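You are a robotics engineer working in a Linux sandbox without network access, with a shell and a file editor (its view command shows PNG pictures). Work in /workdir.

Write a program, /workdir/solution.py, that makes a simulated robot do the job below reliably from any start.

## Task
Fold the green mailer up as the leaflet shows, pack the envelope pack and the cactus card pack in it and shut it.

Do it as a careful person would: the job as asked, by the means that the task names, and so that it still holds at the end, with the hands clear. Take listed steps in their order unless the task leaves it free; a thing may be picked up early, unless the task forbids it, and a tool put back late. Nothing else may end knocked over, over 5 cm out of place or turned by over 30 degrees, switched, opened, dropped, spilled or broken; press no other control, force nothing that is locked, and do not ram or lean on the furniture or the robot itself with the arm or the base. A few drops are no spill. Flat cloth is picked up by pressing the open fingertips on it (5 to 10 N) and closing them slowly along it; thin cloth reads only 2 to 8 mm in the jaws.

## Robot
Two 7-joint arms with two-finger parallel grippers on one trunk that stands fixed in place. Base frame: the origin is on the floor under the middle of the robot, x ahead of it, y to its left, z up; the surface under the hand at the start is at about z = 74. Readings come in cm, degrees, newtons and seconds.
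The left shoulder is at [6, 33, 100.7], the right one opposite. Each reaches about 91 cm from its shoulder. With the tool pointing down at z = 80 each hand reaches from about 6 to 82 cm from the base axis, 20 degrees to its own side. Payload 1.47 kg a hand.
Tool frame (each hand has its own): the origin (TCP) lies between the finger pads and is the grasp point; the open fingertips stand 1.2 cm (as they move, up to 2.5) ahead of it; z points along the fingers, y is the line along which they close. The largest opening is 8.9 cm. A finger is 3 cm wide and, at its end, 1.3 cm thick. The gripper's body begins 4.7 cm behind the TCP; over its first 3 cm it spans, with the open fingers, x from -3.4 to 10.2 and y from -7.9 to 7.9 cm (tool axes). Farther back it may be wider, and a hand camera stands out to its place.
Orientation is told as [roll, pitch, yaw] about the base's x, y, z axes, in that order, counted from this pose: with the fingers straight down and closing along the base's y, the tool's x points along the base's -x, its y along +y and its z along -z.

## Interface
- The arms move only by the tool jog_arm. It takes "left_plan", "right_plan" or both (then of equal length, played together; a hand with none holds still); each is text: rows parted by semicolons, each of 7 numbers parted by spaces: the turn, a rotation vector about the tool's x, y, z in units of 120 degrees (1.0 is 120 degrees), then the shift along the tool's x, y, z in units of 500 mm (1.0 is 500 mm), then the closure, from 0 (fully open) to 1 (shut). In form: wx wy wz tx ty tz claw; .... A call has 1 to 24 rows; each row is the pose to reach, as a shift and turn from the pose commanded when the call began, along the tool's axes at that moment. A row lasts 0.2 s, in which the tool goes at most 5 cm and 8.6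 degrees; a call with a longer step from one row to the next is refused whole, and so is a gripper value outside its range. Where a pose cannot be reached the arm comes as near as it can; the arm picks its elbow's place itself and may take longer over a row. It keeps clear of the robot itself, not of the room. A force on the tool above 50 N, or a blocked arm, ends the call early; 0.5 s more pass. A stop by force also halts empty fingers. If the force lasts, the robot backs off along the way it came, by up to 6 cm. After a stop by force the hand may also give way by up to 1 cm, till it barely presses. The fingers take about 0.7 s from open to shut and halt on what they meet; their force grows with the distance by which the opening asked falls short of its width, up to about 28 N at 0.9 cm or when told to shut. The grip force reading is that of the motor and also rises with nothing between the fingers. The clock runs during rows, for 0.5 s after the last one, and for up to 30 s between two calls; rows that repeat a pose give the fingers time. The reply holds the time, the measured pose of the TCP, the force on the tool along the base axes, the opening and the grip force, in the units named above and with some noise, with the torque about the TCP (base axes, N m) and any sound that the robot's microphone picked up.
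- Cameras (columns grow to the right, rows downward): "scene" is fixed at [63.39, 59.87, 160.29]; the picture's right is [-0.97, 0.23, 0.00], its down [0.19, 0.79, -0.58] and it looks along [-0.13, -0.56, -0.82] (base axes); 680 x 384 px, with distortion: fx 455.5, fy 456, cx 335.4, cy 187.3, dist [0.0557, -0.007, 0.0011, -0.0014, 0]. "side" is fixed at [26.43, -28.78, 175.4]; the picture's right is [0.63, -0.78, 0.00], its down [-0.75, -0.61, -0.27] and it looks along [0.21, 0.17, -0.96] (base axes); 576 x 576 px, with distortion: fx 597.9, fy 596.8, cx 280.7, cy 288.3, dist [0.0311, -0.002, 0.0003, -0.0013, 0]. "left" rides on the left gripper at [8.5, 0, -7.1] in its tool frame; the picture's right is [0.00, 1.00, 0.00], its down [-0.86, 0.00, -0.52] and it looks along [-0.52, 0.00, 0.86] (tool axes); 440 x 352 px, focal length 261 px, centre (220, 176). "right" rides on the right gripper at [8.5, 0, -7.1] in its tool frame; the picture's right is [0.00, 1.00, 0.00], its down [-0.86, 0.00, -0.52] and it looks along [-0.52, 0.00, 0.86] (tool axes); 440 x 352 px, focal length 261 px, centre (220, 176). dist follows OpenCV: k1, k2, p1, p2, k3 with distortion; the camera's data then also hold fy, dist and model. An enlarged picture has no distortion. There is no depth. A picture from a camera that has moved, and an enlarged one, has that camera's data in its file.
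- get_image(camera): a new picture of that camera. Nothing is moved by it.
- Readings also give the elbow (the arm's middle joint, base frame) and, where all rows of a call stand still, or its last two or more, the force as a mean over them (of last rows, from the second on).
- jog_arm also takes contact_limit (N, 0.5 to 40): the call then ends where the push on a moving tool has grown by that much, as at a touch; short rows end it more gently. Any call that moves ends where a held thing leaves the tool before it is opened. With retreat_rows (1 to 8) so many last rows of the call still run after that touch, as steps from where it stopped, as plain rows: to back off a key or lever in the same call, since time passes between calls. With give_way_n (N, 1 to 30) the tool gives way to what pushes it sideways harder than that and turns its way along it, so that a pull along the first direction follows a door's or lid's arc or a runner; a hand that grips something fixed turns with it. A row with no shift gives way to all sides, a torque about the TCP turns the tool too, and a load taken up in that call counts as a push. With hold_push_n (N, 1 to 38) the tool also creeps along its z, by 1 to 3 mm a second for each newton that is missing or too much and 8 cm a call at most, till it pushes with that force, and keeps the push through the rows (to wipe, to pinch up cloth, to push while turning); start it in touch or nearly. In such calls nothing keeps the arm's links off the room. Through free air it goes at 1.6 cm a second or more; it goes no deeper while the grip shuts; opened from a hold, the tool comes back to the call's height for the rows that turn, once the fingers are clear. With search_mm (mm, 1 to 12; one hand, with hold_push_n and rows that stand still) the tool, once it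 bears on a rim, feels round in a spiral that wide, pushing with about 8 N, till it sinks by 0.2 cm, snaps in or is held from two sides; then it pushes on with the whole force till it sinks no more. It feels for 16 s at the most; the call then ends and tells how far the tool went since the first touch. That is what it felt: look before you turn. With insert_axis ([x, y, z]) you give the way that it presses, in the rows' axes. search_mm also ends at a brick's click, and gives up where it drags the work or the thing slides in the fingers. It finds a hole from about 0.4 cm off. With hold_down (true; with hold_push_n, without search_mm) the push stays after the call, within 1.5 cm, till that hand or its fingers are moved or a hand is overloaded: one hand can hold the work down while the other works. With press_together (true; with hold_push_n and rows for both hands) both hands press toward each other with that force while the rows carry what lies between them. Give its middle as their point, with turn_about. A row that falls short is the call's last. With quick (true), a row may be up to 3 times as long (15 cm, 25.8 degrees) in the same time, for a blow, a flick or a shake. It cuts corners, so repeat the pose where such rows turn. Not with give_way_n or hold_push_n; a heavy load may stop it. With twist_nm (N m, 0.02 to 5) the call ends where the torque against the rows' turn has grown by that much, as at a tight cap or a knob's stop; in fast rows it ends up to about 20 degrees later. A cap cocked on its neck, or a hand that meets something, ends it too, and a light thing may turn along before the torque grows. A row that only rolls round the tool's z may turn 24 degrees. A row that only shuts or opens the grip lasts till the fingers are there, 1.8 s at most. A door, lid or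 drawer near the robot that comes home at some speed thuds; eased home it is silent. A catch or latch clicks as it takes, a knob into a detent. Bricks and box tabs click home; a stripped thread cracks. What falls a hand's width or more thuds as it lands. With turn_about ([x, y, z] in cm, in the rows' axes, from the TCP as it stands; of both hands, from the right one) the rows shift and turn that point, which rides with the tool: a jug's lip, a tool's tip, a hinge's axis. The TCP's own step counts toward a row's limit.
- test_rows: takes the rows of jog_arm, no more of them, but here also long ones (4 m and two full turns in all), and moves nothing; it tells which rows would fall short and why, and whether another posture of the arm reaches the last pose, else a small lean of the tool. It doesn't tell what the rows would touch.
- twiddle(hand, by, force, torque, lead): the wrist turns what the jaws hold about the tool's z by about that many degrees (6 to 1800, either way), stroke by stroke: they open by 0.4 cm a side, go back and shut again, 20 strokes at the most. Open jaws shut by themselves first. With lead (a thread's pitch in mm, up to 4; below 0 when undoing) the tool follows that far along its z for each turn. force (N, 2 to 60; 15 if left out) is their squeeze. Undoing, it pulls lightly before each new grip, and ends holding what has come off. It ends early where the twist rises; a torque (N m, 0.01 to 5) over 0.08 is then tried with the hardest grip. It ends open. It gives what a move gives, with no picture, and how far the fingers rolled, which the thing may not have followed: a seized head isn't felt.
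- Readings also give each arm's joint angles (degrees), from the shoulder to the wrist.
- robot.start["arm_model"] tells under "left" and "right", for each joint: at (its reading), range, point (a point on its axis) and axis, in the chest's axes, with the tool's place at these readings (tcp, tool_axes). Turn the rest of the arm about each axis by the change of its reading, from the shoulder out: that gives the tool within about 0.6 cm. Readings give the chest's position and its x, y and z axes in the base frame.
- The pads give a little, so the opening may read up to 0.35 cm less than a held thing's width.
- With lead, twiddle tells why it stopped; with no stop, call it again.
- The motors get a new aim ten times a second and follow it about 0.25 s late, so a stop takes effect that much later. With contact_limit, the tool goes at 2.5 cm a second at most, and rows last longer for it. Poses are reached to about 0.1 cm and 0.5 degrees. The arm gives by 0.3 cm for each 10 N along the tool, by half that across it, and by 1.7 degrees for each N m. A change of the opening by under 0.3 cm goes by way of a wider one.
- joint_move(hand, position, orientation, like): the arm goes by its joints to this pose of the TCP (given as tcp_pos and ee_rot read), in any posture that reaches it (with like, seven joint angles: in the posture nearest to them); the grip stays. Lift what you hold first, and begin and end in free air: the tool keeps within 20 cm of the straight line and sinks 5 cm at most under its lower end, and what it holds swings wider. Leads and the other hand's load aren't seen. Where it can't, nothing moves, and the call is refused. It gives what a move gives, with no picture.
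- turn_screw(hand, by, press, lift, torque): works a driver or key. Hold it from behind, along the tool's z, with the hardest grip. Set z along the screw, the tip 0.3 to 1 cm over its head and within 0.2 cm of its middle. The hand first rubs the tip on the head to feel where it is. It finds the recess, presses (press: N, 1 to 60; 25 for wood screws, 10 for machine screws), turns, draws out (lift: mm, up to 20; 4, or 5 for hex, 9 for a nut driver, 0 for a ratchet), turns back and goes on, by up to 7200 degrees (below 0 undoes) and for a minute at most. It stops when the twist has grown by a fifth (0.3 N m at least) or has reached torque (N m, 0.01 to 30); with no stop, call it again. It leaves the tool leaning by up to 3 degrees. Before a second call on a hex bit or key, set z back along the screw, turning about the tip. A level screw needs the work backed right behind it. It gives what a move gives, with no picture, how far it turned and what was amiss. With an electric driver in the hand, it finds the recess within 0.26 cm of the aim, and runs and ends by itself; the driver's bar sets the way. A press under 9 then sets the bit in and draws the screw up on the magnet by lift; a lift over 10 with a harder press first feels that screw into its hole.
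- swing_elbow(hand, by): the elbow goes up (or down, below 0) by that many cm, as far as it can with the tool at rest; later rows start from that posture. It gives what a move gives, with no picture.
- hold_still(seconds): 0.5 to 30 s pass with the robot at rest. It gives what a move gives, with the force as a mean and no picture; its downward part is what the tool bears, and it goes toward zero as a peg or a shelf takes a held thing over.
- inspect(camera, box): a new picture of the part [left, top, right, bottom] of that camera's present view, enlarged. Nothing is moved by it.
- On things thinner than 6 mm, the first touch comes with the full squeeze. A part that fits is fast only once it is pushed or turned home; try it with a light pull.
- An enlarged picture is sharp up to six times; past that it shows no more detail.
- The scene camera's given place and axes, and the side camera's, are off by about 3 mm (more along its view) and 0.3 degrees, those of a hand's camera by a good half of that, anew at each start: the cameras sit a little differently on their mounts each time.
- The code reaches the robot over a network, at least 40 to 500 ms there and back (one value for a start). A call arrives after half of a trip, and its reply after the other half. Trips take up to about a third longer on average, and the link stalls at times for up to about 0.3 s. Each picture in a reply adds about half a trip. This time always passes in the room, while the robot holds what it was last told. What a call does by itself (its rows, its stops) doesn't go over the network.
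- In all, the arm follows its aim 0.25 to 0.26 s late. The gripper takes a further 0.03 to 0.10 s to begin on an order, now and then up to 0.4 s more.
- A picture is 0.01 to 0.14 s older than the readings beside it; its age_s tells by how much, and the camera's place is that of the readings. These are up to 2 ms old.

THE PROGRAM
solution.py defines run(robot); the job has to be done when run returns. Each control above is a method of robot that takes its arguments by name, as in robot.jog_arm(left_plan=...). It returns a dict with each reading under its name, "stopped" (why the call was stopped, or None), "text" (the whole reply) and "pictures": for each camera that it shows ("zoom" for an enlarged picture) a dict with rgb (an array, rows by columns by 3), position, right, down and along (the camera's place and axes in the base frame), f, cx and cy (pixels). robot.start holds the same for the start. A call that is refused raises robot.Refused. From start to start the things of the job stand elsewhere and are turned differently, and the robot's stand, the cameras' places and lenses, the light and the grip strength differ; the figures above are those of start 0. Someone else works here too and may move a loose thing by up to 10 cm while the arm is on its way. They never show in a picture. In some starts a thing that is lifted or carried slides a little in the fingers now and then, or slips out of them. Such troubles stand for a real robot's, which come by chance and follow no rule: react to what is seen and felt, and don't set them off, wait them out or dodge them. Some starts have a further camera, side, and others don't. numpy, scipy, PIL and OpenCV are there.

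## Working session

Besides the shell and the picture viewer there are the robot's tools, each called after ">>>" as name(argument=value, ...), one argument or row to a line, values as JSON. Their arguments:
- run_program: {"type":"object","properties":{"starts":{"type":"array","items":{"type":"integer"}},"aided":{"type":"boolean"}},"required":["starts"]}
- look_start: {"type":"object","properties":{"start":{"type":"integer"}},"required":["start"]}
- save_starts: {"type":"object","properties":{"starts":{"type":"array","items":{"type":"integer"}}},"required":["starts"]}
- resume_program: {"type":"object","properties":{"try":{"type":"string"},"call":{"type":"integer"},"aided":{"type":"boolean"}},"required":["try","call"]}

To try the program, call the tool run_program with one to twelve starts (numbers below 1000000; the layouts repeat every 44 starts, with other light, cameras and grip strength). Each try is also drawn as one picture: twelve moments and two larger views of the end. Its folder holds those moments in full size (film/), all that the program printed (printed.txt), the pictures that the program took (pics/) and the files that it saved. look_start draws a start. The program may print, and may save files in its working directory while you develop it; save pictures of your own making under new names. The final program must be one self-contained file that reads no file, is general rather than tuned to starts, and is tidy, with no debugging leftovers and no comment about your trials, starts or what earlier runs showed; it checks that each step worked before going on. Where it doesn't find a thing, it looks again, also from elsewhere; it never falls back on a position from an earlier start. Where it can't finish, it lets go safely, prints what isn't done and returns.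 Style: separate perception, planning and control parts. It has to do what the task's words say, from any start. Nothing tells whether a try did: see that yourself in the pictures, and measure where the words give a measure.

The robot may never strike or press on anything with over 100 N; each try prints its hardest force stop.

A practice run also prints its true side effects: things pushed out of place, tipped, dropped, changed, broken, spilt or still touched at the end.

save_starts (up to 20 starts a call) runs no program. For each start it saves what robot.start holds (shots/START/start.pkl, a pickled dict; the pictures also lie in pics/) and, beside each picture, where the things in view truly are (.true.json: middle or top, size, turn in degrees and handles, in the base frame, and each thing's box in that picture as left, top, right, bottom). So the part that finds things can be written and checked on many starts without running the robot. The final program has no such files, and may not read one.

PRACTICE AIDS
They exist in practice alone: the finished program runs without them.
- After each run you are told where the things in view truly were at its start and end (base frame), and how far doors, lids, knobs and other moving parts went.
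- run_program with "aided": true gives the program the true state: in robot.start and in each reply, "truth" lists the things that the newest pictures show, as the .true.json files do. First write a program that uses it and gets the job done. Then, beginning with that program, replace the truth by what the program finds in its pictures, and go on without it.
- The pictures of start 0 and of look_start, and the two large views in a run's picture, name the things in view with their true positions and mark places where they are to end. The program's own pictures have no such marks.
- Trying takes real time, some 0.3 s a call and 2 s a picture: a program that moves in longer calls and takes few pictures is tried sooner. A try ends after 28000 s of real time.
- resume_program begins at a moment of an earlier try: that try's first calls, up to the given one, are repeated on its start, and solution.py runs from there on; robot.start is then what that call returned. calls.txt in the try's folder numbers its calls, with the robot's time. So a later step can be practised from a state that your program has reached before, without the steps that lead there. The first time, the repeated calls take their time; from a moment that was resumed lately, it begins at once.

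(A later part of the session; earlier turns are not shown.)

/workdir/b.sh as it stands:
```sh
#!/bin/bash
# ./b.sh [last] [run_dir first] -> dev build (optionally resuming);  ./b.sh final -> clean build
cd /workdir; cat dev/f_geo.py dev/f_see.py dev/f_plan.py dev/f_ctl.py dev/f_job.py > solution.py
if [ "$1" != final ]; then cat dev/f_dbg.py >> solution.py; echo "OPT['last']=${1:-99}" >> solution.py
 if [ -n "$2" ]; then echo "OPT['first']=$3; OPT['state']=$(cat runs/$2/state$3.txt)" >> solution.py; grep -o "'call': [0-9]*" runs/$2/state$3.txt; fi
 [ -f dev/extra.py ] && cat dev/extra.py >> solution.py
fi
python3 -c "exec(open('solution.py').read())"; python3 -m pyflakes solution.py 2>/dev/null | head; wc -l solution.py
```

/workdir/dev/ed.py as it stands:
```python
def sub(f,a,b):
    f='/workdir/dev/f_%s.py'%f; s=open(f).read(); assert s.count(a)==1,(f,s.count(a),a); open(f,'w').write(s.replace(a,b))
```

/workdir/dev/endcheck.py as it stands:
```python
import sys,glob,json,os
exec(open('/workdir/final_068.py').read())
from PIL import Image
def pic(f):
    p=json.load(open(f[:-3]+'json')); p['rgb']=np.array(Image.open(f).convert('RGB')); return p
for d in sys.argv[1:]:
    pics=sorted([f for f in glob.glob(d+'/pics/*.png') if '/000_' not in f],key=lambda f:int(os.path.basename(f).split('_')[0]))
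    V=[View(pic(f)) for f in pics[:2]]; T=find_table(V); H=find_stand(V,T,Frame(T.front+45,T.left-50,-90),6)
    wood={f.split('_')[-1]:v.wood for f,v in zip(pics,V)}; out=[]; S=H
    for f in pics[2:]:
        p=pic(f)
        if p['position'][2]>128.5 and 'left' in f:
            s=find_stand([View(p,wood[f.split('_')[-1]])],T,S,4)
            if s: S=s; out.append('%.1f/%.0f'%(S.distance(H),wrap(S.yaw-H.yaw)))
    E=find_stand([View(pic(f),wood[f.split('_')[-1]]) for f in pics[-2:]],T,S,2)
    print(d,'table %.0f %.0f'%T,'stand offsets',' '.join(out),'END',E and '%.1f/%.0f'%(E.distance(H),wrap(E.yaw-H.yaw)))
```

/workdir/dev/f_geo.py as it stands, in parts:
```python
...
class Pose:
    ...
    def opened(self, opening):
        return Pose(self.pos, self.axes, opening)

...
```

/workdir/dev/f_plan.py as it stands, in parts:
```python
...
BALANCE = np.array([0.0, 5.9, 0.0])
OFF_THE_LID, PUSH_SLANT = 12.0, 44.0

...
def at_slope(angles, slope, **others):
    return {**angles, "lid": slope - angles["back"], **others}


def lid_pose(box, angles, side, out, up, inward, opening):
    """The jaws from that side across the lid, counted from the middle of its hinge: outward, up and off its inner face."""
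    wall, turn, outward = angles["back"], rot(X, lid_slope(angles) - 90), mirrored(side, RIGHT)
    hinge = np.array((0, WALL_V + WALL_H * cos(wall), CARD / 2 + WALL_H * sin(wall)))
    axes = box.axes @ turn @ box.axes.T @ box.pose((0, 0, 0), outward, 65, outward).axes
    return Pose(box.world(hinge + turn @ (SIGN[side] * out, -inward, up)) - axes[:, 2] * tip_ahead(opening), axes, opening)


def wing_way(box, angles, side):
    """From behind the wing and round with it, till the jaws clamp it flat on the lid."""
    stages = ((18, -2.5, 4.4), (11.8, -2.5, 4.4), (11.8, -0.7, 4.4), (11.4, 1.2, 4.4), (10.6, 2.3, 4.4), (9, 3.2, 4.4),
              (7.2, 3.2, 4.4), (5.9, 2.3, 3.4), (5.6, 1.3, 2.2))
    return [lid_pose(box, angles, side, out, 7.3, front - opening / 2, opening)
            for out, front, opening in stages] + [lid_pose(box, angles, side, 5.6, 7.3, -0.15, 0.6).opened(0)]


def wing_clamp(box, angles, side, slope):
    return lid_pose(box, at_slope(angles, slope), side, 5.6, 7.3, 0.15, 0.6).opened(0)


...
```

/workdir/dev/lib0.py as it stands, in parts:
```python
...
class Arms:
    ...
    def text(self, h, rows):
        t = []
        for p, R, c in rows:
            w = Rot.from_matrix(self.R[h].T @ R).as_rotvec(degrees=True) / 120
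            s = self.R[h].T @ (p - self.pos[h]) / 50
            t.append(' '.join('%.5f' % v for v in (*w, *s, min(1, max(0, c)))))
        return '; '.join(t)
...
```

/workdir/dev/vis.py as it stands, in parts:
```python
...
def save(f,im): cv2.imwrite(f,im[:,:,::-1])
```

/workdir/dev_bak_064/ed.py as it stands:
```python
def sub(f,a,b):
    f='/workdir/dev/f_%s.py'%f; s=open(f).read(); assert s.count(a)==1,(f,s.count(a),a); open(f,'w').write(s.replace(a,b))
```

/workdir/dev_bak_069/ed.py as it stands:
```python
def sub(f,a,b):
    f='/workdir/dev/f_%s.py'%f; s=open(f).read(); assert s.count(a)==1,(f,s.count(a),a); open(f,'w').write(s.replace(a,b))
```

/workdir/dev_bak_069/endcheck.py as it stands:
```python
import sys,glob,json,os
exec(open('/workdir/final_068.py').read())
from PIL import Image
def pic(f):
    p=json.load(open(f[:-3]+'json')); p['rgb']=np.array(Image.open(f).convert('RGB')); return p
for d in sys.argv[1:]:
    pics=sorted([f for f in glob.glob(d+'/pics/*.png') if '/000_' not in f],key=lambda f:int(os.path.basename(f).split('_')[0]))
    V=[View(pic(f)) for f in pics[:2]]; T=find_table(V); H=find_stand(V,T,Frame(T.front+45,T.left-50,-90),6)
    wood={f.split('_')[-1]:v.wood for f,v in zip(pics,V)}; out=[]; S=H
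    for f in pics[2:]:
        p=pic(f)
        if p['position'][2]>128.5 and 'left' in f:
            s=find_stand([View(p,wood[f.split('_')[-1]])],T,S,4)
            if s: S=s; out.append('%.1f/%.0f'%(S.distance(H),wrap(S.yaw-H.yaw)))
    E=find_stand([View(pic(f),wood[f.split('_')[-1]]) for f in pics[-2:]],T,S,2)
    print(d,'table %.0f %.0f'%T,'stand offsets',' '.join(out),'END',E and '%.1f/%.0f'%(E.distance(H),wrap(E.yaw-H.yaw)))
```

>>> run_program(
  starts=[40,41,42,43],
)

```text
start 40: the program ran to its end; ended at 908 s after 389 calls; force stops 0; side effects: none; picture: runs/073_start40/film.png
truly, at the start (base frame, cm): green mailer middle [42.2, 17.0, 74.1], turned -25.0 degrees; envelope pack middle [44.7, -4.4, 74.8], turned 162.0 degrees; green mailer inside top [42.3, 17.3, 74.2], turned -25.0 degrees; cactus card pack middle [35.7, -21.4, 74.9], turned -10.0 degrees; green mailer back wall middle [45.9, 25.0, 74.1], turned to -0.0 degrees (shut 90.0, open 0.0); green mailer lid middle [49.6, 32.9, 74.1], turned to -0.0 degrees (shut 90.0, open 0.0); green mailer right back ear middle [56.2, 20.0, 74.1], turned to 0.0 degrees (shut 90.0, open 0.0); green mailer right lid wing middle [59.2, 28.6, 74.1], turned to 0.0 degrees (shut 90.0, open 0.0); green mailer right outer wall middle [53.1, 11.8, 74.1], turned to -0.0 degrees (shut 90.0, open 0.0); green mailer left back ear middle [35.5, 29.7, 74.1], turned to 0.0 degrees (shut 90.0, open 0.0); green mailer left lid wing middle [40.2, 37.5, 74.1], turned to 0.0 degrees (shut 90.0, open 0.0); green mailer right wall top middle [56.0, 10.5, 74.1], turned to 0.0 degrees (shut 90.0, open 0.0); green mailer left outer wall middle [31.2, 22.1, 74.1], turned to -0.0 degrees (shut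 90.0, open 0.0); green mailer tuck flap middle [53.2, 40.5, 74.1], turned to -0.0 degrees (shut 90.0, open 0.0); green mailer front wall middle [38.4, 9.0, 74.1], turned to 0.0 degrees (shut 90.0, open 0.0); green mailer right inner wall middle [58.9, 9.1, 74.1], turned to 0.0 degrees (shut 90.0, open 0.0)
truly, at the end (base frame, cm): green mailer middle [49.7, 3.3, 74.1], turned -86.0 degrees; envelope pack middle [50.1, 3.5, 75.0], turned -174.0 degrees; green mailer inside top [50.1, 3.3, 74.2], turned -86.0 degrees; cactus card pack middle [50.2, 3.5, 76.7], turned -174.0 degrees; tea towel middle [45.5, -54.8, 74.1]; green mailer left wall top middle [49.0, 12.2, 80.1], turned to 87.7 degrees (shut 90.0, open 0.0); green mailer left front ear middle [45.7, 11.9, 77.0], turned to 89.5 degrees (shut 90.0, open 0.0); green mailer left outer wall middle [49.0, 12.4, 77.1], turned to 89.5 degrees (shut 90.0, open 0.0); green mailer left inner wall middle [49.0, 11.9, 77.2], turned to 91.6 degrees (shut 90.0, open 0.0); green mailer left lid wing middle [49.4, 11.0, 77.7], turned to 103.2 degrees (shut 90.0, open 0.0); green mailer left back ear middle [52.4, 12.4, 77.1], turned to 89.5 degrees (shut 90.0, open 0.0); green mailer right wall top middle [50.3, -5.5, 80.1], turned to 88.9 degrees (shut 90.0, open 0.0); green mailer right front ear middle [47.0, -5.8, 77.0], turned to 89.5 degrees (shut 90.0, open 0.0)
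truly, parts that move: green mailer back wall turns from 90 (shut) to 0 (open) degrees: -0 at the start, -0 to -0 on the way, -0 at the end; green mailer lid turns from 90 (shut) to 0 (open) degrees: -0 at the start, -0 to -0 on the way, 0 at the end; green mailer right back ear turns from 90 (shut) to 0 (open) degrees: 0 at the start, 0 to 0 on the way, 0 at the end; green mailer right lid wing turns from 90 (shut) to 0 (open) degrees: 0 at the start, 0 to 0 on the way, 0 at the end; green mailer right outer wall turns from 90 (shut) to 0 (open) degrees: -0 at the start, -0 to -0 on the way, -0 at the end; green mailer left back ear turns from 90 (shut) to 0 (open) degrees: 0 at the start, 0 to 0 on the way, 0 at the end; green mailer left lid wing turns from 90 (shut) to 0 (open) degrees: 0 at the start, 0 to 0 on the way, 0 at the end; green mailer right wall top turns from 90 (shut) to 0 (open) degrees: 0 at the start, 0 to 0 on the way, -0 at the end
The mailer is folded, packed and shut.

start 41: the program ran to its end; ended at 1476 s after 570 calls; force stops 1, the hardest at 50 N; side effects: none; picture: runs/073_start41/film.png
truly, at the start (base frame, cm): green mailer middle [62.1, 17.9, 74.2], turned -148.0 degrees; envelope pack middle [62.2, -10.8, 74.8], turned -29.0 degrees; green mailer inside top [62.3, 17.5, 74.3], turned -148.0 degrees; cactus card pack middle [51.5, -7.2, 74.9], turned 92.0 degrees; green mailer right inner wall middle [46.5, 7.9, 74.2], turned to -0.0 degrees (shut 90.0, open 0.0); green mailer right back ear middle [57.1, 4.4, 74.3], turned to -0.0 degrees (shut 90.0, open 0.0); green mailer right lid wing middle [62.8, -2.8, 74.3], turned to -0.4 degrees (shut 90.0, open 0.0); green mailer right wall top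 middle [49.2, 9.6, 74.2], turned to -0.0 degrees (shut 90.0, open 0.0); green mailer right front ear middle [47.8, 19.0, 74.2], turned to -0.0 degrees (shut 90.0, open 0.0); green mailer right outer wall middle [51.9, 11.4, 74.2], turned to -0.1 degrees (shut 90.0, open 0.0); green mailer front wall middle [57.4, 25.3, 74.1], turned to 0.0 degrees (shut 90.0, open 0.0); green mailer lid middle [71.5, 3.0, 74.3], turned to -0.6 degrees (shut 90.0, open 0.0); green mailer back wall middle [66.9, 10.4, 74.3], turned to -0.0 degrees (shut 90.0, open 0.0); green mailer tuck flap middle [76.1, -4.1, 74.3], turned to 0.0 degrees (shut 90.0, open 0.0); green mailer left front ear middle [67.1, 31.3, 74.1], turned to 0.0 degrees (shut 90.0, open 0.0)
truly, at the end (base frame, cm): green mailer middle [49.3, 2.8, 74.1], turned -88.0 degrees; envelope pack middle [49.7, 3.0, 75.0], turned 3.0 degrees; green mailer left wall top middle [48.9, 11.7, 80.1], turned to 87.5 degrees (shut 90.0, open 0.0); green mailer left front ear middle [45.6, 11.6, 77.0], turned to 89.5 degrees (shut 90.0, open 0.0); green mailer left outer wall middle [48.9, 11.9, 77.1], turned to 89.5 degrees (shut 90.0, open 0.0); green mailer left inner wall middle [48.9, 11.4, 77.2], turned to 91.8 degrees (shut 90.0, open 0.0); green mailer left lid wing middle [49.3, 10.6, 77.7], turned to 103.2 degrees (shut 90.0, open 0.0); green mailer left back ear middle [52.3, 11.8, 77.1], turned to 89.5 degrees (shut 90.0, open 0.0); tea towel middle [60.5, -49.8, 74.1]; green mailer right wall top middle [49.7, -6.0, 80.1], turned to 88.0 degrees (shut 90.0, open 0.0); green mailer right front ear middle [46.4, -6.1, 77.0], turned to 89.5 degrees (shut 90.0, open 0.0)
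truly, parts that move: green mailer right inner wall turns from 90 (shut) to 0 (open) degrees: -0 at the start, -0 to -0 on the way, 0 at the end; green mailer right back ear turns from 90 (shut) to 0 (open) degrees: -0 at the start, -1.3 to -0 on the way, -1.3 at the end; green mailer right lid wing turns from 90 (shut) to 0 (open) degrees: -0.4 at the start, -0.7 to -0.4 on the way, -0.7 at the end; green mailer right wall top turns from 90 (shut) to 0 (open) degrees: -0 at the start, -0 to -0 on the way, 0 at the end; green mailer right front ear turns from 90 (shut) to 0 (open) degrees: -0 at the start, -0 to 0.6 on the way, 0.6 at the end; green mailer right outer wall turns from 90 (shut) to 0 (open) degrees: -0.1 at the start, -0.1 to 0.6 on the way, 0.6 at the end; green mailer front wall turns from 90 (shut) to 0 (open) degrees: 0 at the start, 0 to 0 on the way, 0 at the end; green mailer lid turns from 90 (shut) to 0 (open) degrees: -0.6 at the start, -0.6 to -0.6 on the way, -0.6 at the end
The mailer is folded, packed and shut.

start 42: the program ran to its end; ended at 1190 s after 567 calls; force stops 1, the hardest at 50 N; side effects: none; picture: runs/073_start42/film.png
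truly, at the start (base frame, cm): green mailer middle [58.4, 22.3, 74.1], turned -163.0 degrees; envelope pack middle [61.1, -16.3, 74.8], turned 117.0 degrees; green mailer inside top [58.5, 21.9, 74.2], turned -163.0 degrees; cactus card pack middle [44.5, -0.9, 74.9], turned -103.0 degrees; green mailer right lid wing middle [53.4, 2.2, 74.2], turned to -0.0 degrees (shut 90.0, open 0.0); green mailer right front ear middle [44.9, 27.3, 74.1], turned to 0.3 degrees (shut 90.0, open 0.0); green mailer right inner wall middle [40.7, 17.0, 74.1], turned to -0.0 degrees (shut 90.0, open 0.0); green mailer right wall top middle [43.7, 17.9, 74.1], turned to 0.0 degrees (shut 90.0, open 0.0); green mailer right outer wall middle [46.8, 18.8, 74.1], turned to 0.0 degrees (shut 90.0, open 0.0); green mailer tuck flap middle [65.9, -2.6, 74.3], turned to -0.0 degrees (shut 90.0, open 0.0); green mailer right back ear middle [49.9, 10.7, 74.1], turned to 0.3 degrees (shut 90.0, open 0.0); green mailer front wall middle [55.9, 30.7, 74.1], turned to 0.0 degrees (shut 90.0, open 0.0); green mailer lid middle [63.4, 5.4, 74.2], turned to 0.7 degrees (shut 90.0, open 0.0); green mailer back wall middle [60.9, 13.8, 74.1], turned to 0.2 degrees (shut 90.0, open 0.0); mailer leaflet middle [83.9, -9.0, 87.3], turned -90.0 degrees
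truly, at the end (base frame, cm): green mailer middle [52.0, 4.7, 74.1], turned -87.0 degrees; envelope pack middle [53.0, 4.7, 75.0], turned -177.0 degrees; green mailer inside top [52.4, 4.7, 74.2], turned -87.0 degrees; cactus card pack middle [52.6, 4.7, 76.7], turned -176.0 degrees; green mailer left wall top middle [51.6, 13.6, 80.1], turned to 87.2 degrees (shut 90.0, open 0.0); tea towel middle [55.5, -49.8, 74.1]; green mailer left front ear middle [48.3, 13.4, 77.0], turned to 89.5 degrees (shut 90.0, open 0.0); green mailer left outer wall middle [51.6, 13.8, 77.1], turned to 89.5 degrees (shut 90.0, open 0.0); green mailer left inner wall middle [51.6, 13.3, 77.2], turned to 92.1 degrees (shut 90.0, open 0.0); green mailer left lid wing middle [51.9, 12.4, 77.7], turned to 103.2 degrees (shut 90.0, open 0.0); green mailer left back ear middle [55.0, 13.7, 77.1], turned to 89.5 degrees (shut 90.0, open 0.0)
truly, parts that move: green mailer right lid wing turns from 90 (shut) to 0 (open) degrees: -0 at the start, -0 to -0 on the way, -0 at the end; green mailer right front ear turns from 90 (shut) to 0 (open) degrees: 0.3 at the start, 0.3 to 0.3 on the way, 0.3 at the end; green mailer right inner wall turns from 90 (shut) to 0 (open) degrees: -0 at the start, -0 to -0 on the way, -0 at the end; green mailer right wall top turns from 90 (shut) to 0 (open) degrees: 0 at the start, 0 to 0 on the way, 0 at the end; green mailer right outer wall turns from 90 (shut) to 0 (open) degrees: 0 at the start, 0 to 0 on the way, 0 at the end; green mailer tuck flap turns from 90 (shut) to 0 (open) degrees: -0 at the start, -0 to -0 on the way, -0 at the end; green mailer right back ear turns from 90 (shut) to 0 (open) degrees: 0.3 at the start, 0.3 to 0.3 on the way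, 0.3 at the end; green mailer front wall turns from 90 (shut) to 0 (open) degrees: 0 at the start, 0 to 0 on the way, 0 at the end
The mailer is folded, packed and shut.

start 43: the program ran to its end; ended at 889 s after 389 calls; force stops 0; side effects: none; picture: runs/073_start43/film.png
truly, at the start (base frame, cm): green mailer middle [45.3, 13.1, 74.1], turned -107.0 degrees; envelope pack middle [54.4, -28.6, 74.8], turned 13.0 degrees; green mailer inside top [45.7, 13.0, 74.2], turned -107.0 degrees; cactus card pack middle [38.4, -19.9, 74.9], turned -51.0 degrees; mailer leaflet middle [73.9, -24.0, 87.3], turned -90.0 degrees; green mailer front wall middle [36.9, 15.7, 74.1], turned to 0.0 degrees (shut 90.0, open 0.0); green mailer left front ear middle [40.4, 26.6, 74.1], turned to -0.0 degrees (shut 90.0, open 0.0); green mailer left outer wall middle [48.9, 24.7, 74.1], turned to -0.0 degrees (shut 90.0, open 0.0); green mailer right inner wall middle [39.8, -4.6, 74.1], turned to 0.0 degrees (shut 90.0, open 0.0); green mailer left wall top middle [49.8, 27.8, 74.1], turned to 0.0 degrees (shut 90.0, open 0.0); green mailer back wall middle [53.8, 10.5, 74.1], turned to -0.0 degrees (shut 90.0, open 0.0); green mailer right back ear middle [50.2, -0.4, 74.1], turned to 0.0 degrees (shut 90.0, open 0.0); green mailer left inner wall middle [50.8, 30.8, 74.1], turned to 0.0 degrees (shut 90.0, open 0.0); green mailer right wall top middle [40.8, -1.5, 74.1], turned to 0.0 degrees (shut 90.0, open 0.0); green mailer right lid wing middle [59.2, -2.2, 74.1], turned to 0.0 degrees (shut 90.0, open 0.0); green mailer left back ear middle [57.0, 21.5, 74.1], turned to 0.0 degrees (shut 90.0, open 0.0)
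truly, at the end (base frame, cm): green mailer middle [49.7, 4.7, 74.1], turned -87.0 degrees; envelope pack middle [49.9, 5.0, 75.0], turned -178.0 degrees; green mailer inside top [50.1, 4.8, 74.2], turned -87.0 degrees; cactus card pack middle [49.9, 5.0, 76.7], turned 2.0 degrees; green mailer left wall top middle [49.2, 13.6, 80.1], turned to 87.9 degrees (shut 90.0, open 0.0); green mailer left front ear middle [45.9, 13.4, 77.0], turned to 89.5 degrees (shut 90.0, open 0.0); green mailer left outer wall middle [49.2, 13.8, 77.1], turned to 89.5 degrees (shut 90.0, open 0.0); green mailer left inner wall middle [49.2, 13.3, 77.2], turned to 91.4 degrees (shut 90.0, open 0.0); green mailer left lid wing middle [49.5, 12.5, 77.7], turned to 103.2 degrees (shut 90.0, open 0.0); green mailer left back ear middle [52.6, 13.8, 77.1], turned to 89.5 degrees (shut 90.0, open 0.0); tea towel middle [45.5, -64.8, 74.1]; green mailer lid middle [50.0, 4.8, 79.9], turned to 94.5 degrees (shut 90.0, open 0.0); green mailer front wall middle [43.8, 4.4, 77.1], turned to 89.7 degrees (shut 90.0, open 0.0); green mailer tuck flap middle [44.2, 4.5, 77.0], turned to 84.8 degrees (shut 90.0, open 0.0)
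truly, parts that move: green mailer front wall turns from 90 (shut) to 0 (open) degrees: 0 at the start, 0 to 0 on the way, 0 at the end; green mailer left front ear turns from 90 (shut) to 0 (open) degrees: -0 at the start, -0 to -0 on the way, -0 at the end; green mailer left outer wall turns from 90 (shut) to 0 (open) degrees: -0 at the start, -0 to -0 on the way, 0 at the end; green mailer right inner wall turns from 90 (shut) to 0 (open) degrees: 0 at the start, 0 to 0 on the way, -0 at the end; green mailer left wall top turns from 90 (shut) to 0 (open) degrees: 0 at the start, 0 to 0 on the way, -0 at the end; green mailer back wall turns from 90 (shut) to 0 (open) degrees: -0 at the start, -0 to -0 on the way, -0 at the end; green mailer right back ear turns from 90 (shut) to 0 (open) degrees: 0 at the start, 0 to 0 on the way, 0 at the end; green mailer left inner wall turns from 90 (shut) to 0 (open) degrees: 0 at the start, 0 to 0 on the way, 0 at the end
The mailer is folded, packed and shut.
```

```bash
cd /workdir && cat > dev/ends.py <<'E'
import sys,glob,json,os,numpy as np
from PIL import Image, ImageDraw
ds=sys.argv[1:]; W=Image.new('RGB',(1320,220*((len(ds)+1)//2)))
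for k,d in enumerate(ds):
    ps=sorted(glob.glob(d+'/pics/*_right.png'),key=lambda p:int(os.path.basename(p).split('_')[0]))
    film=Image.open(d+'/film.png'); x0,y0=660*(k%2),220*(k//2)
    for i,p in enumerate((ps[-3],ps[-1])):
        W.paste(Image.open(p).crop((20,10,240,230)),(x0+220*i,y0))
    W.paste(Image.open(sorted(glob.glob(d+'/film/*.png'))[-1]).convert('RGB').resize((390,220)).crop((100,0,320,220)),(x0+440,y0))
    ImageDraw.Draw(W).text((x0+3,y0+3),d[-7:],fill=(255,255,0))
W.save('/tmp/m.png')
E
python3 dev/ends.py runs/068_start3[345] runs/069_start3[678] runs/073_start4*; python3 dev/endcheck.py runs/073_start4*
```

```text
runs/073_start40 table 25 44 stand offsets 0.2/0 0.3/0 0.3/0 END 0.0/-0
runs/073_start41 table 40 49 stand offsets 0.4/-0 12.2/3 11.3/4 7.8/2 5.7/2 3.2/4 0.3/4 0.2/3 0.3/3 0.2/3 END None
runs/073_start42 table 35 49 stand offsets 0.4/0 10.5/4 9.8/4 6.3/15 3.7/14 6.2/-3 1.9/5 2.0/5 1.8/5 1.8/5 2.0/5 END 2.1/5
runs/073_start43 table 25 34 stand offsets 0.2/0 0.3/0 0.2/0 0.2/-0 END 0.1/-0
```

View /tmp/m.png

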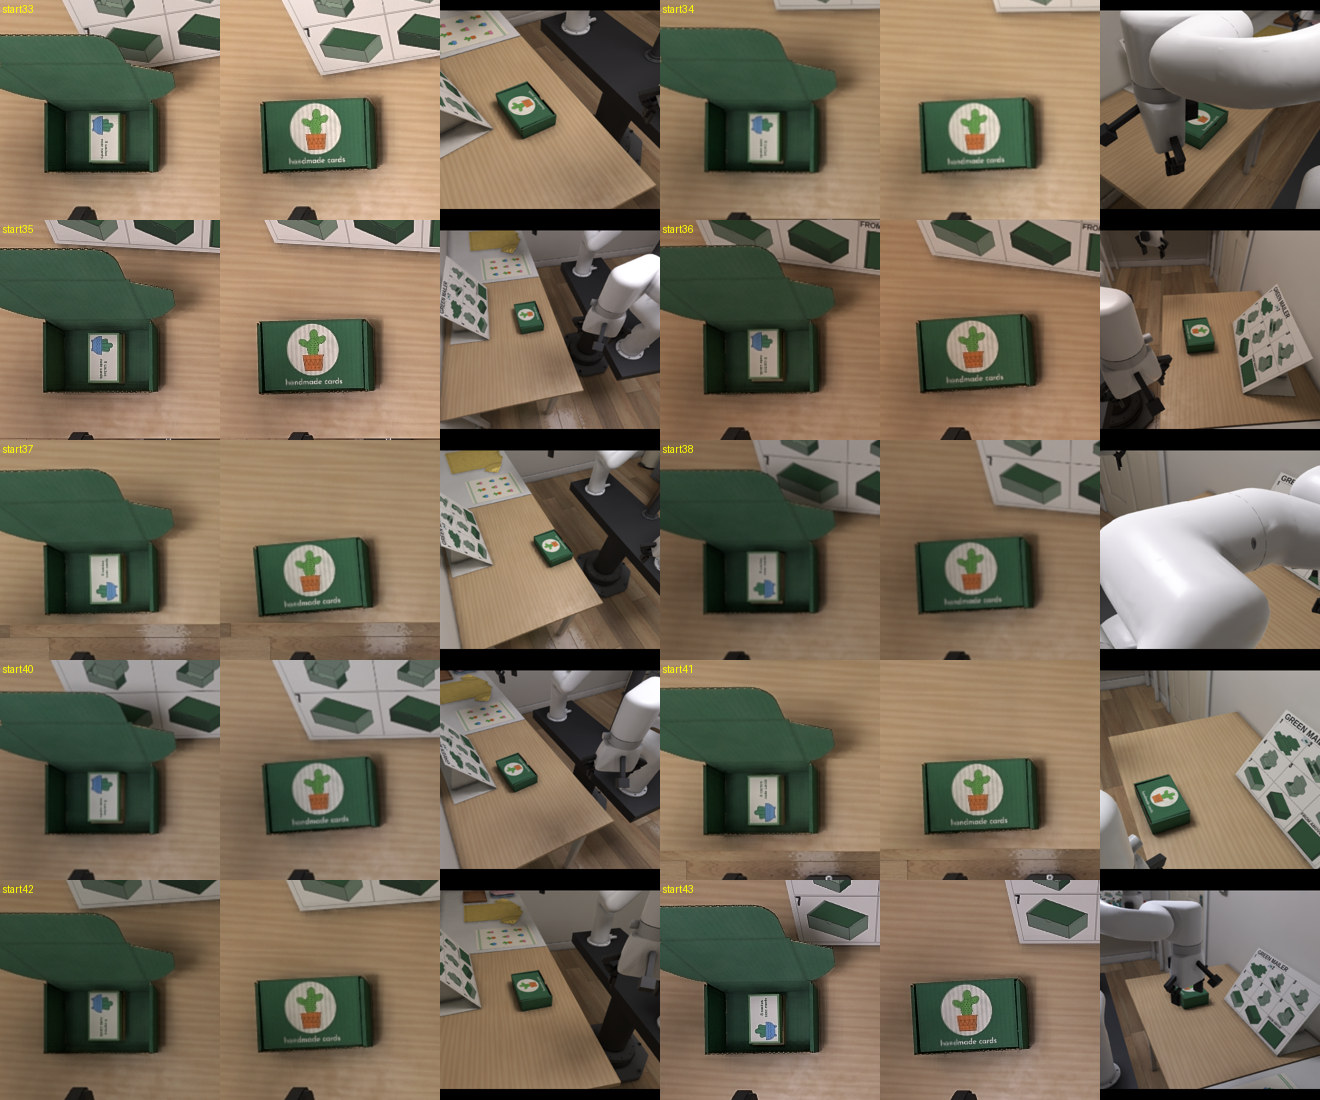

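```bash
cd /workdir; sed -n '/#### 10/,$p' runs/063_start29/log.txt | cut -c1-200; grep -o "'call': [0-9]*" runs/063_start29/state10.txt; for d in runs/06[0-4]*; do grep -oE "[lr]lw=[0-9]+" $d/log.txt | tr '\n' ' '; echo; done | head -12
```

```text
#### 10 shutting the lid call 329 t=702
  * confirm call 334  err(-0.02,-0.19|-0.3)
335 716s crease_tu:1617 L(-6.9,8.1,13.4)w4.0 
336 718s crease_tu:1618 L(-6.8,7.9,13.6)w0.2 
340 727s crease_tu:1620 R(-1.6,4.5,17.1)w0.0 tf=117 
341 729s crease_tu:1621 R(1.3,5.0,25.6)w0.0 tf=60 
  * fit call 344 v1 s2 err(-0.04,-0.19|-0.6) q0.000 tuck 52/60 
347 741s fold_wing:1633 R(12.0,12.6,12.3)w4.4 
348 744s fold_wing:1634 L(-6.9,7.9,13.6)w0.2F(-1,2,-0) R(5.8,7.8,13.1)w0.6F(1,-2,1) rlw=172 
349 746s fold_wing:1635 L(-6.7,7.3,13.4)w3.0 GM(50.8,2.7,74.1|-90) EP(51.4,2.5,75.0|0) CCP(51.2,2.5,76.7|0) 
350 748s fold_wing:1636 L(-11.6,12.2,12.1)w4.4 
351 752s fold_wing:1637 L(-5.2,7.6,13.1)w0.7 llw=172 
352 756s lower_lid:1648 L(-5.3,1.1,11.1)w0.7 R(6.0,1.2,11.1)w0.6F(1,2,2) EP(50.8,2.5,75.0|0) CCP(50.6,2.5,76.7|1) lid=48 
353 758s lower_lid:1650 R(5.6,1.4,11.6)w2.0 rlw=164 
354 760s lower_lid:1650 R(16.0,-1.2,13.9)w2.0 rlw=103 
358 772s lower_lid:1653 L(-5.1,-0.6,9.2)w0.7F(-5,1,20) R(-1.5,-6.0,7.9)w0.0F(-0,-3,-1) GM(50.9,2.7,74.2|-87/1) EP(51.2,2.5,75.1|3/1) lid=67 tf=106 
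359 775s lower_lid:1655 L(-5.2,-0.4,9.3)w0.7F(-3,2,17) R(0.1,-1.9,11.1)w0.0F(1,2,10) tf=96 
360 777s lower_lid:1657 L(-5.7,-0.2,9.2)w2.1F(-0,-1,-2) lid=72 
361 779s lower_lid:1657 L(-15.9,-3.3,10.3)w2.1 GM(50.6,2.4,74.1|-90) EP(51.0,2.4,75.0|0) llw=103 
362 781s press_lid:1662 R(0.2,-2.7,7.5)w0.0 lid=90 tf=88 
363 783s press_lid:1663 R(0.0,-2.7,6.6)w0.0 lid=96 tf=84 
366 802s press_lid:1664 R(0.0,-2.8,6.5)w0.0F(0,-1,5) 
367 804s press_lid:1665 R(0.1,-2.9,16.2)w0.0 
  * fit call 375 v2 s2 err(-0.02,-0.31|0.1) q0.000 lid 99/96 tuck 89/84 
#### 11 end call 375 t=819
The mailer is folded, packed and shut.
'call': 329
rlw=172 llw=172 rlw=169 rlw=103 llw=103 

rlw=172 llw=172 rlw=168 rlw=103 llw=103 
rlw=172 llw=172 rlw=103 llw=103 
rlw=172 llw=172 rlw=167 rlw=103 llw=103 
rlw=172 llw=172 rlw=103 llw=103 
rlw=1 rlw=1 rlw=172 llw=172 rlw=165 rlw=103 llw=103 
rlw=172 llw=172 rlw=103 llw=103 
rlw=172 llw=172 rlw=162 rlw=103 llw=103 
rlw=172 llw=172 rlw=103 llw=103 
rlw=172 llw=172 rlw=168 rlw=103 llw=103 
llw=3 rlw=172 llw=172 rlw=169 rlw=103 llw=103 
```

```bash
cd /workdir && rm -rf dev_bak_073 && cp -r dev dev_bak_073 && python3 - <<'E'
exec(open('/workdir/dev/ed.py').read())
sub('plan','OFF_THE_LID, PUSH_SLANT = 12.0, 44.0','OFF_THE_LID, PUSH_SLANT, WING_GAP = 12.0, 44.0, 1.0')
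sub('plan','[lid_pose(box, angles, side, 5.6, 7.3, -0.15, 0.6).opened(0)]','[lid_pose(box, angles, side, 5.6, 7.3, 0.05, WING_GAP)]')
sub('plan','return lid_pose(box, at_slope(angles, slope), side, 5.6, 7.3, 0.15, 0.6).opened(0)','return lid_pose(box, at_slope(angles, slope), side, 5.6, 7.3, 0.35, WING_GAP)')
E
./b.sh 10 063_start29 10
```

```text
'call': 329
1946 solution.py
```

>>> resume_program(
  try="063_start29",
  call=329,
  aided=true,
)

```text
start 29: the program ran to its end; ended at 910 s after 102 calls; force stops 0; side effects: none; picture: runs/074_start29/film.png
truly, at the start (base frame, cm): green mailer middle [58.3, 13.3, 74.1], turned 17.0 degrees; envelope pack middle [61.0, -8.0, 74.8], turned -99.0 degrees; green mailer inside top [58.2, 13.7, 74.2], turned 17.0 degrees; cactus card pack middle [50.7, -22.9, 74.9], turned -35.0 degrees; green mailer left front ear middle [49.8, 1.7, 74.1], turned to -0.0 degrees (shut 90.0, open 0.0); green mailer left back ear middle [44.8, 18.4, 74.1], turned to 0.0 degrees (shut 90.0, open 0.0); green mailer left outer wall middle [46.7, 9.8, 74.1], turned to -0.0 degrees (shut 90.0, open 0.0); green mailer left wall top middle [43.6, 8.9, 74.1], turned to 0.0 degrees (shut 90.0, open 0.0); green mailer left inner wall middle [40.5, 8.0, 74.1], turned to 0.0 degrees (shut 90.0, open 0.0); green mailer left lid wing middle [43.1, 27.3, 74.1], turned to 0.0 degrees (shut 90.0, open 0.0); green mailer back wall middle [55.8, 21.8, 74.1], turned to -0.0 degrees (shut 90.0, open 0.0); green mailer lid middle [53.3, 30.2, 74.1], turned to -0.0 degrees (shut 90.0, open 0.0); green mailer front wall middle [60.8, 4.8, 74.1], turned to 0.0 degrees (shut 90.0, open 0.0); green mailer tuck flap middle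 [50.9, 38.2, 74.1], turned to -0.0 degrees (shut 90.0, open 0.0); green mailer right back ear middle [66.8, 24.9, 74.1], turned to 0.0 degrees (shut 90.0, open 0.0); green mailer right outer wall middle [69.9, 16.7, 74.1], turned to -0.0 degrees (shut 90.0, open 0.0)
truly, at the end (base frame, cm): green mailer middle [48.1, 12.3, 74.1], turned -91.0 degrees; envelope pack middle [48.0, 12.2, 75.0], turned 0.0 degrees; green mailer inside top [48.5, 12.3, 74.2], turned -91.0 degrees; cactus card pack middle [49.6, 12.7, 76.7], turned -2.0 degrees; green mailer left lid wing middle [50.0, 22.8, 83.7], turned to 0.6 degrees (shut 90.0, open 0.0); green mailer tuck flap middle [42.7, 12.5, 86.8], turned to 43.7 degrees (shut 90.0, open 0.0); green mailer left wall top middle [48.3, 21.2, 80.1], turned to 96.9 degrees (shut 90.0, open 0.0); green mailer left outer wall middle [48.3, 21.4, 77.1], turned to 89.6 degrees (shut 90.0, open 0.0); green mailer left inner wall middle [48.3, 21.0, 77.1], turned to 83.2 degrees (shut 90.0, open 0.0); green mailer lid middle [49.9, 12.3, 83.6], turned to 56.9 degrees (shut 90.0, open 0.0); green mailer front wall middle [42.2, 12.5, 77.1], turned to 89.1 degrees (shut 90.0, open 0.0); green mailer right lid wing middle [48.3, 4.6, 82.0], turned to 102.5 degrees (shut 90.0, open 0.0); green mailer back wall middle [54.2, 12.2, 77.1], turned to 85.4 degrees (shut 90.0, open 0.0); tea towel middle [55.5, -59.8, 74.1]; green mailer right wall top middle [47.9, 3.5, 80.1], turned to 88.6 degrees (shut 90.0, open 0.0)
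truly, parts that move: green mailer left front ear turns from 90 (shut) to 0 (open) degrees: -0 at the start, -0 to -0 on the way, -0 at the end; green mailer left back ear turns from 90 (shut) to 0 (open) degrees: 0 at the start, 0 to 0 on the way, 0 at the end; green mailer left outer wall turns from 90 (shut) to 0 (open) degrees: -0 at the start, -0 to -0 on the way, -0 at the end; green mailer left wall top turns from 90 (shut) to 0 (open) degrees: 0 at the start, 0 to 0 on the way, 0 at the end; green mailer left inner wall turns from 90 (shut) to 0 (open) degrees: 0 at the start, 0 to 0 on the way, 0 at the end; green mailer left lid wing turns from 90 (shut) to 0 (open) degrees: 0 at the start, 0 to 0 on the way, 0 at the end; green mailer back wall turns from 90 (shut) to 0 (open) degrees: -0 at the start, -0 to -0 on the way, -0 at the end; green mailer lid turns from 90 (shut) to 0 (open) degrees: -0 at the start, -0 to -0 on the way, -0 at the end
Not done from shutting the lid on: the lid is half shut and can't be taken up again
```

```bash
cd /workdir; cut -c1-200 runs/074_start29/log.txt
```

```text
#### 10 shutting the lid call 330 t=0
331 698s crease_tu:1768 R(40.4,-17.3,30.9)w8.9 GM(50.7,2.6,74.1|-89) EP(50.8,2.4,75.0|0) CCP(50.6,2.4,76.7|1) lwt=88 lid=-7 lfe=90 low=90 liw=92 lbe=90 fw=89 bw=85 rwt=89 
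  * confirm call 335  err(-0.52,-0.29|-0.3)
336 707s crease_tu:1770 L(-6.8,7.5,13.6)w4.0 
337 708s crease_tu:1771 L(-6.7,7.8,13.4)w0.2 
341 718s crease_tu:1773 R(-1.6,4.5,17.2)w0.0F(1,-0,2) tf=117 rbe=90 
342 721s crease_tu:1774 R(1.3,5.2,25.7)w0.0 tf=60 
  * fit call 345 v1 s2 err(-0.03,-0.25|-0.7) q0.001 tuck 53/60 
347 731s fold_wing:1785 R(18.4,12.4,12.2)w4.4 ML(81.6,-19.6,87.3|-93) 
348 732s fold_wing:1786 R(12.3,12.6,12.0)w4.4 
349 736s fold_wing:1787 R(5.9,7.8,13.1)w1.0 rlw=169 riw=91 row=90 
350 737s fold_wing:1788 L(-6.7,7.7,13.6)w3.0 rlw=165 
351 741s fold_wing:1789 L(-11.3,12.8,12.3)w4.4 rfe=90 
352 744s fold_wing:1790 L(-5.3,10.9,13.4)w1.0F(-3,-0,2) R(5.9,8.6,13.2)w1.1F(2,-1,0) GM(48.8,0.8,74.3|-78/1) EP(48.8,0.5,75.2|13/1) CCP(48.6,0.4,76.9|14/1) llw=3 rlw=172 
353 748s lower_lid:1801 L(-6.5,2.3,11.3)w1.0F(-8,-6,17) R(4.9,1.5,11.2)w1.4F(4,-4,5) GM(49.6,1.6,76.4|-86/14) EP(49.7,1.4,77.3|3/14) CCP(51.5,2.3,78.6|1/14) lwt=92 lid=75 liw=88 
354 750s lower_lid:1803 L(-7.1,1.1,11.1)w1.0F(-2,1,2) R(4.5,0.7,11.6)w2.1F(2,-1,-1) GM(51.1,1.2,76.0|-86/11) EP(51.0,1.0,76.9|5/11) CCP(52.6,2.0,78.4|3/11) lid=71 
355 752s lower_lid:1803 R(15.2,0.9,13.8)w2.0 GM(50.0,1.7,74.1|-94) EP(49.9,1.5,75.0|-3) CCP(51.5,2.0,76.7|-4) rlw=103 
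359 763s lower_lid:1806 L(-6.3,-1.1,8.6)w0.8F(-4,-2,13) R(-2.0,-6.4,7.8)w0.0 GM(51.1,1.9,74.3|-90/1) EP(51.0,1.8,75.2|1/1) CCP(52.5,2.4,76.9|-1/1) tf=28 llw=-13 lwt=99 lid=92 liw=82 
360 767s lower_lid:1808 L(-6.3,-1.1,8.6)w0.8F(-3,-2,13) R(-0.5,-2.3,10.6)w0.0 
361 768s lower_lid:1810 L(-6.1,-1.0,9.3)w1.9F(-1,-2,6) 
362 770s lower_lid:1810 L(-6.4,-0.9,10.4)w2.0 GM(48.1,12.1,74.1|-91) EP(48.0,11.9,75.0|0) CCP(49.6,12.5,76.7|-2) llw=-5 lid=84 
363 772s press_lid:1815 R(9.6,-0.4,7.3)w0.0 
364 775s press_lid:1816 R(9.8,-0.2,6.1)w0.0 llw=-11 
368 795s press_lid:1817 R(9.9,-0.2,6.0)w0.0F(1,-0,4) 
369 797s press_lid:1818 R(10.0,-0.3,15.8)w0.0 tf=44 llw=-5 
370 800s look:1202 L(-6.0,-0.7,25.5)w2.0 llw=1 lid=57 
  * fit call 377 v2 s2 err(-0.07,-0.10|0.0) q0.002 lid 59/57 tuck 46/44 
!!!! shut_lid:1763 Failed("the lid isn't shut")
  * fit call 387 v2 s2 err(0.38,-0.09|-0.1) q0.040 back 88/85 lid 53/57 tuck 45/44 lw 109/1 rw 106/102 
#### 10 shutting the lid call 387 t=827
!!!! shut_lid:1759 Failed("the lid is half shut and can't be taken up again")
  * fit call 397 v2 s2 err(0.33,-0.07|-0.0) q0.041 back 88/85 lid 53/57 tuck 44/44 lw 102/1 rw 108/102 
#### 10 shutting the lid call 397 t=847
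!!!! shut_lid:1759 Failed("the lid is half shut and can't be taken up again")
  * fit call 407 v2 s2 err(0.32,-0.24|-0.2) q0.000 back 88/85 lid 54/57 tuck 44/44 lw 0/1 rw 103/102 
#### 10 shutting the lid call 407 t=865
!!!! shut_lid:1759 Failed("the lid is half shut and can't be taken up again")
  * fit call 417 v2 s2 err(0.23,-0.31|-0.4) q0.000 back 87/85 lid 54/57 tuck 43/44 lw 1/1 rw 107/102 
#### 10 shutting the lid call 417 t=882
!!!! shut_lid:1759 Failed("the lid is half shut and can't be taken up again")
  * fit call 427 v2 s2 err(0.27,-0.28|-0.5) q0.000 back 87/85 lid 55/57 tuck 46/44 lw 1/1 rw 101/102 
#### 10 shutting the lid call 427 t=899
!!!! shut_lid:1759 Failed("the lid is half shut and can't be taken up again")
Not done from shutting the lid on: the lid is half shut and can't be taken up again
```

```bash
cd /workdir && cp dev_bak_073/f_*.py dev/ && ./b.sh final && cmp solution.py final_073.py && ./b.sh
```

```text
1830 solution.py
1945 solution.py
```

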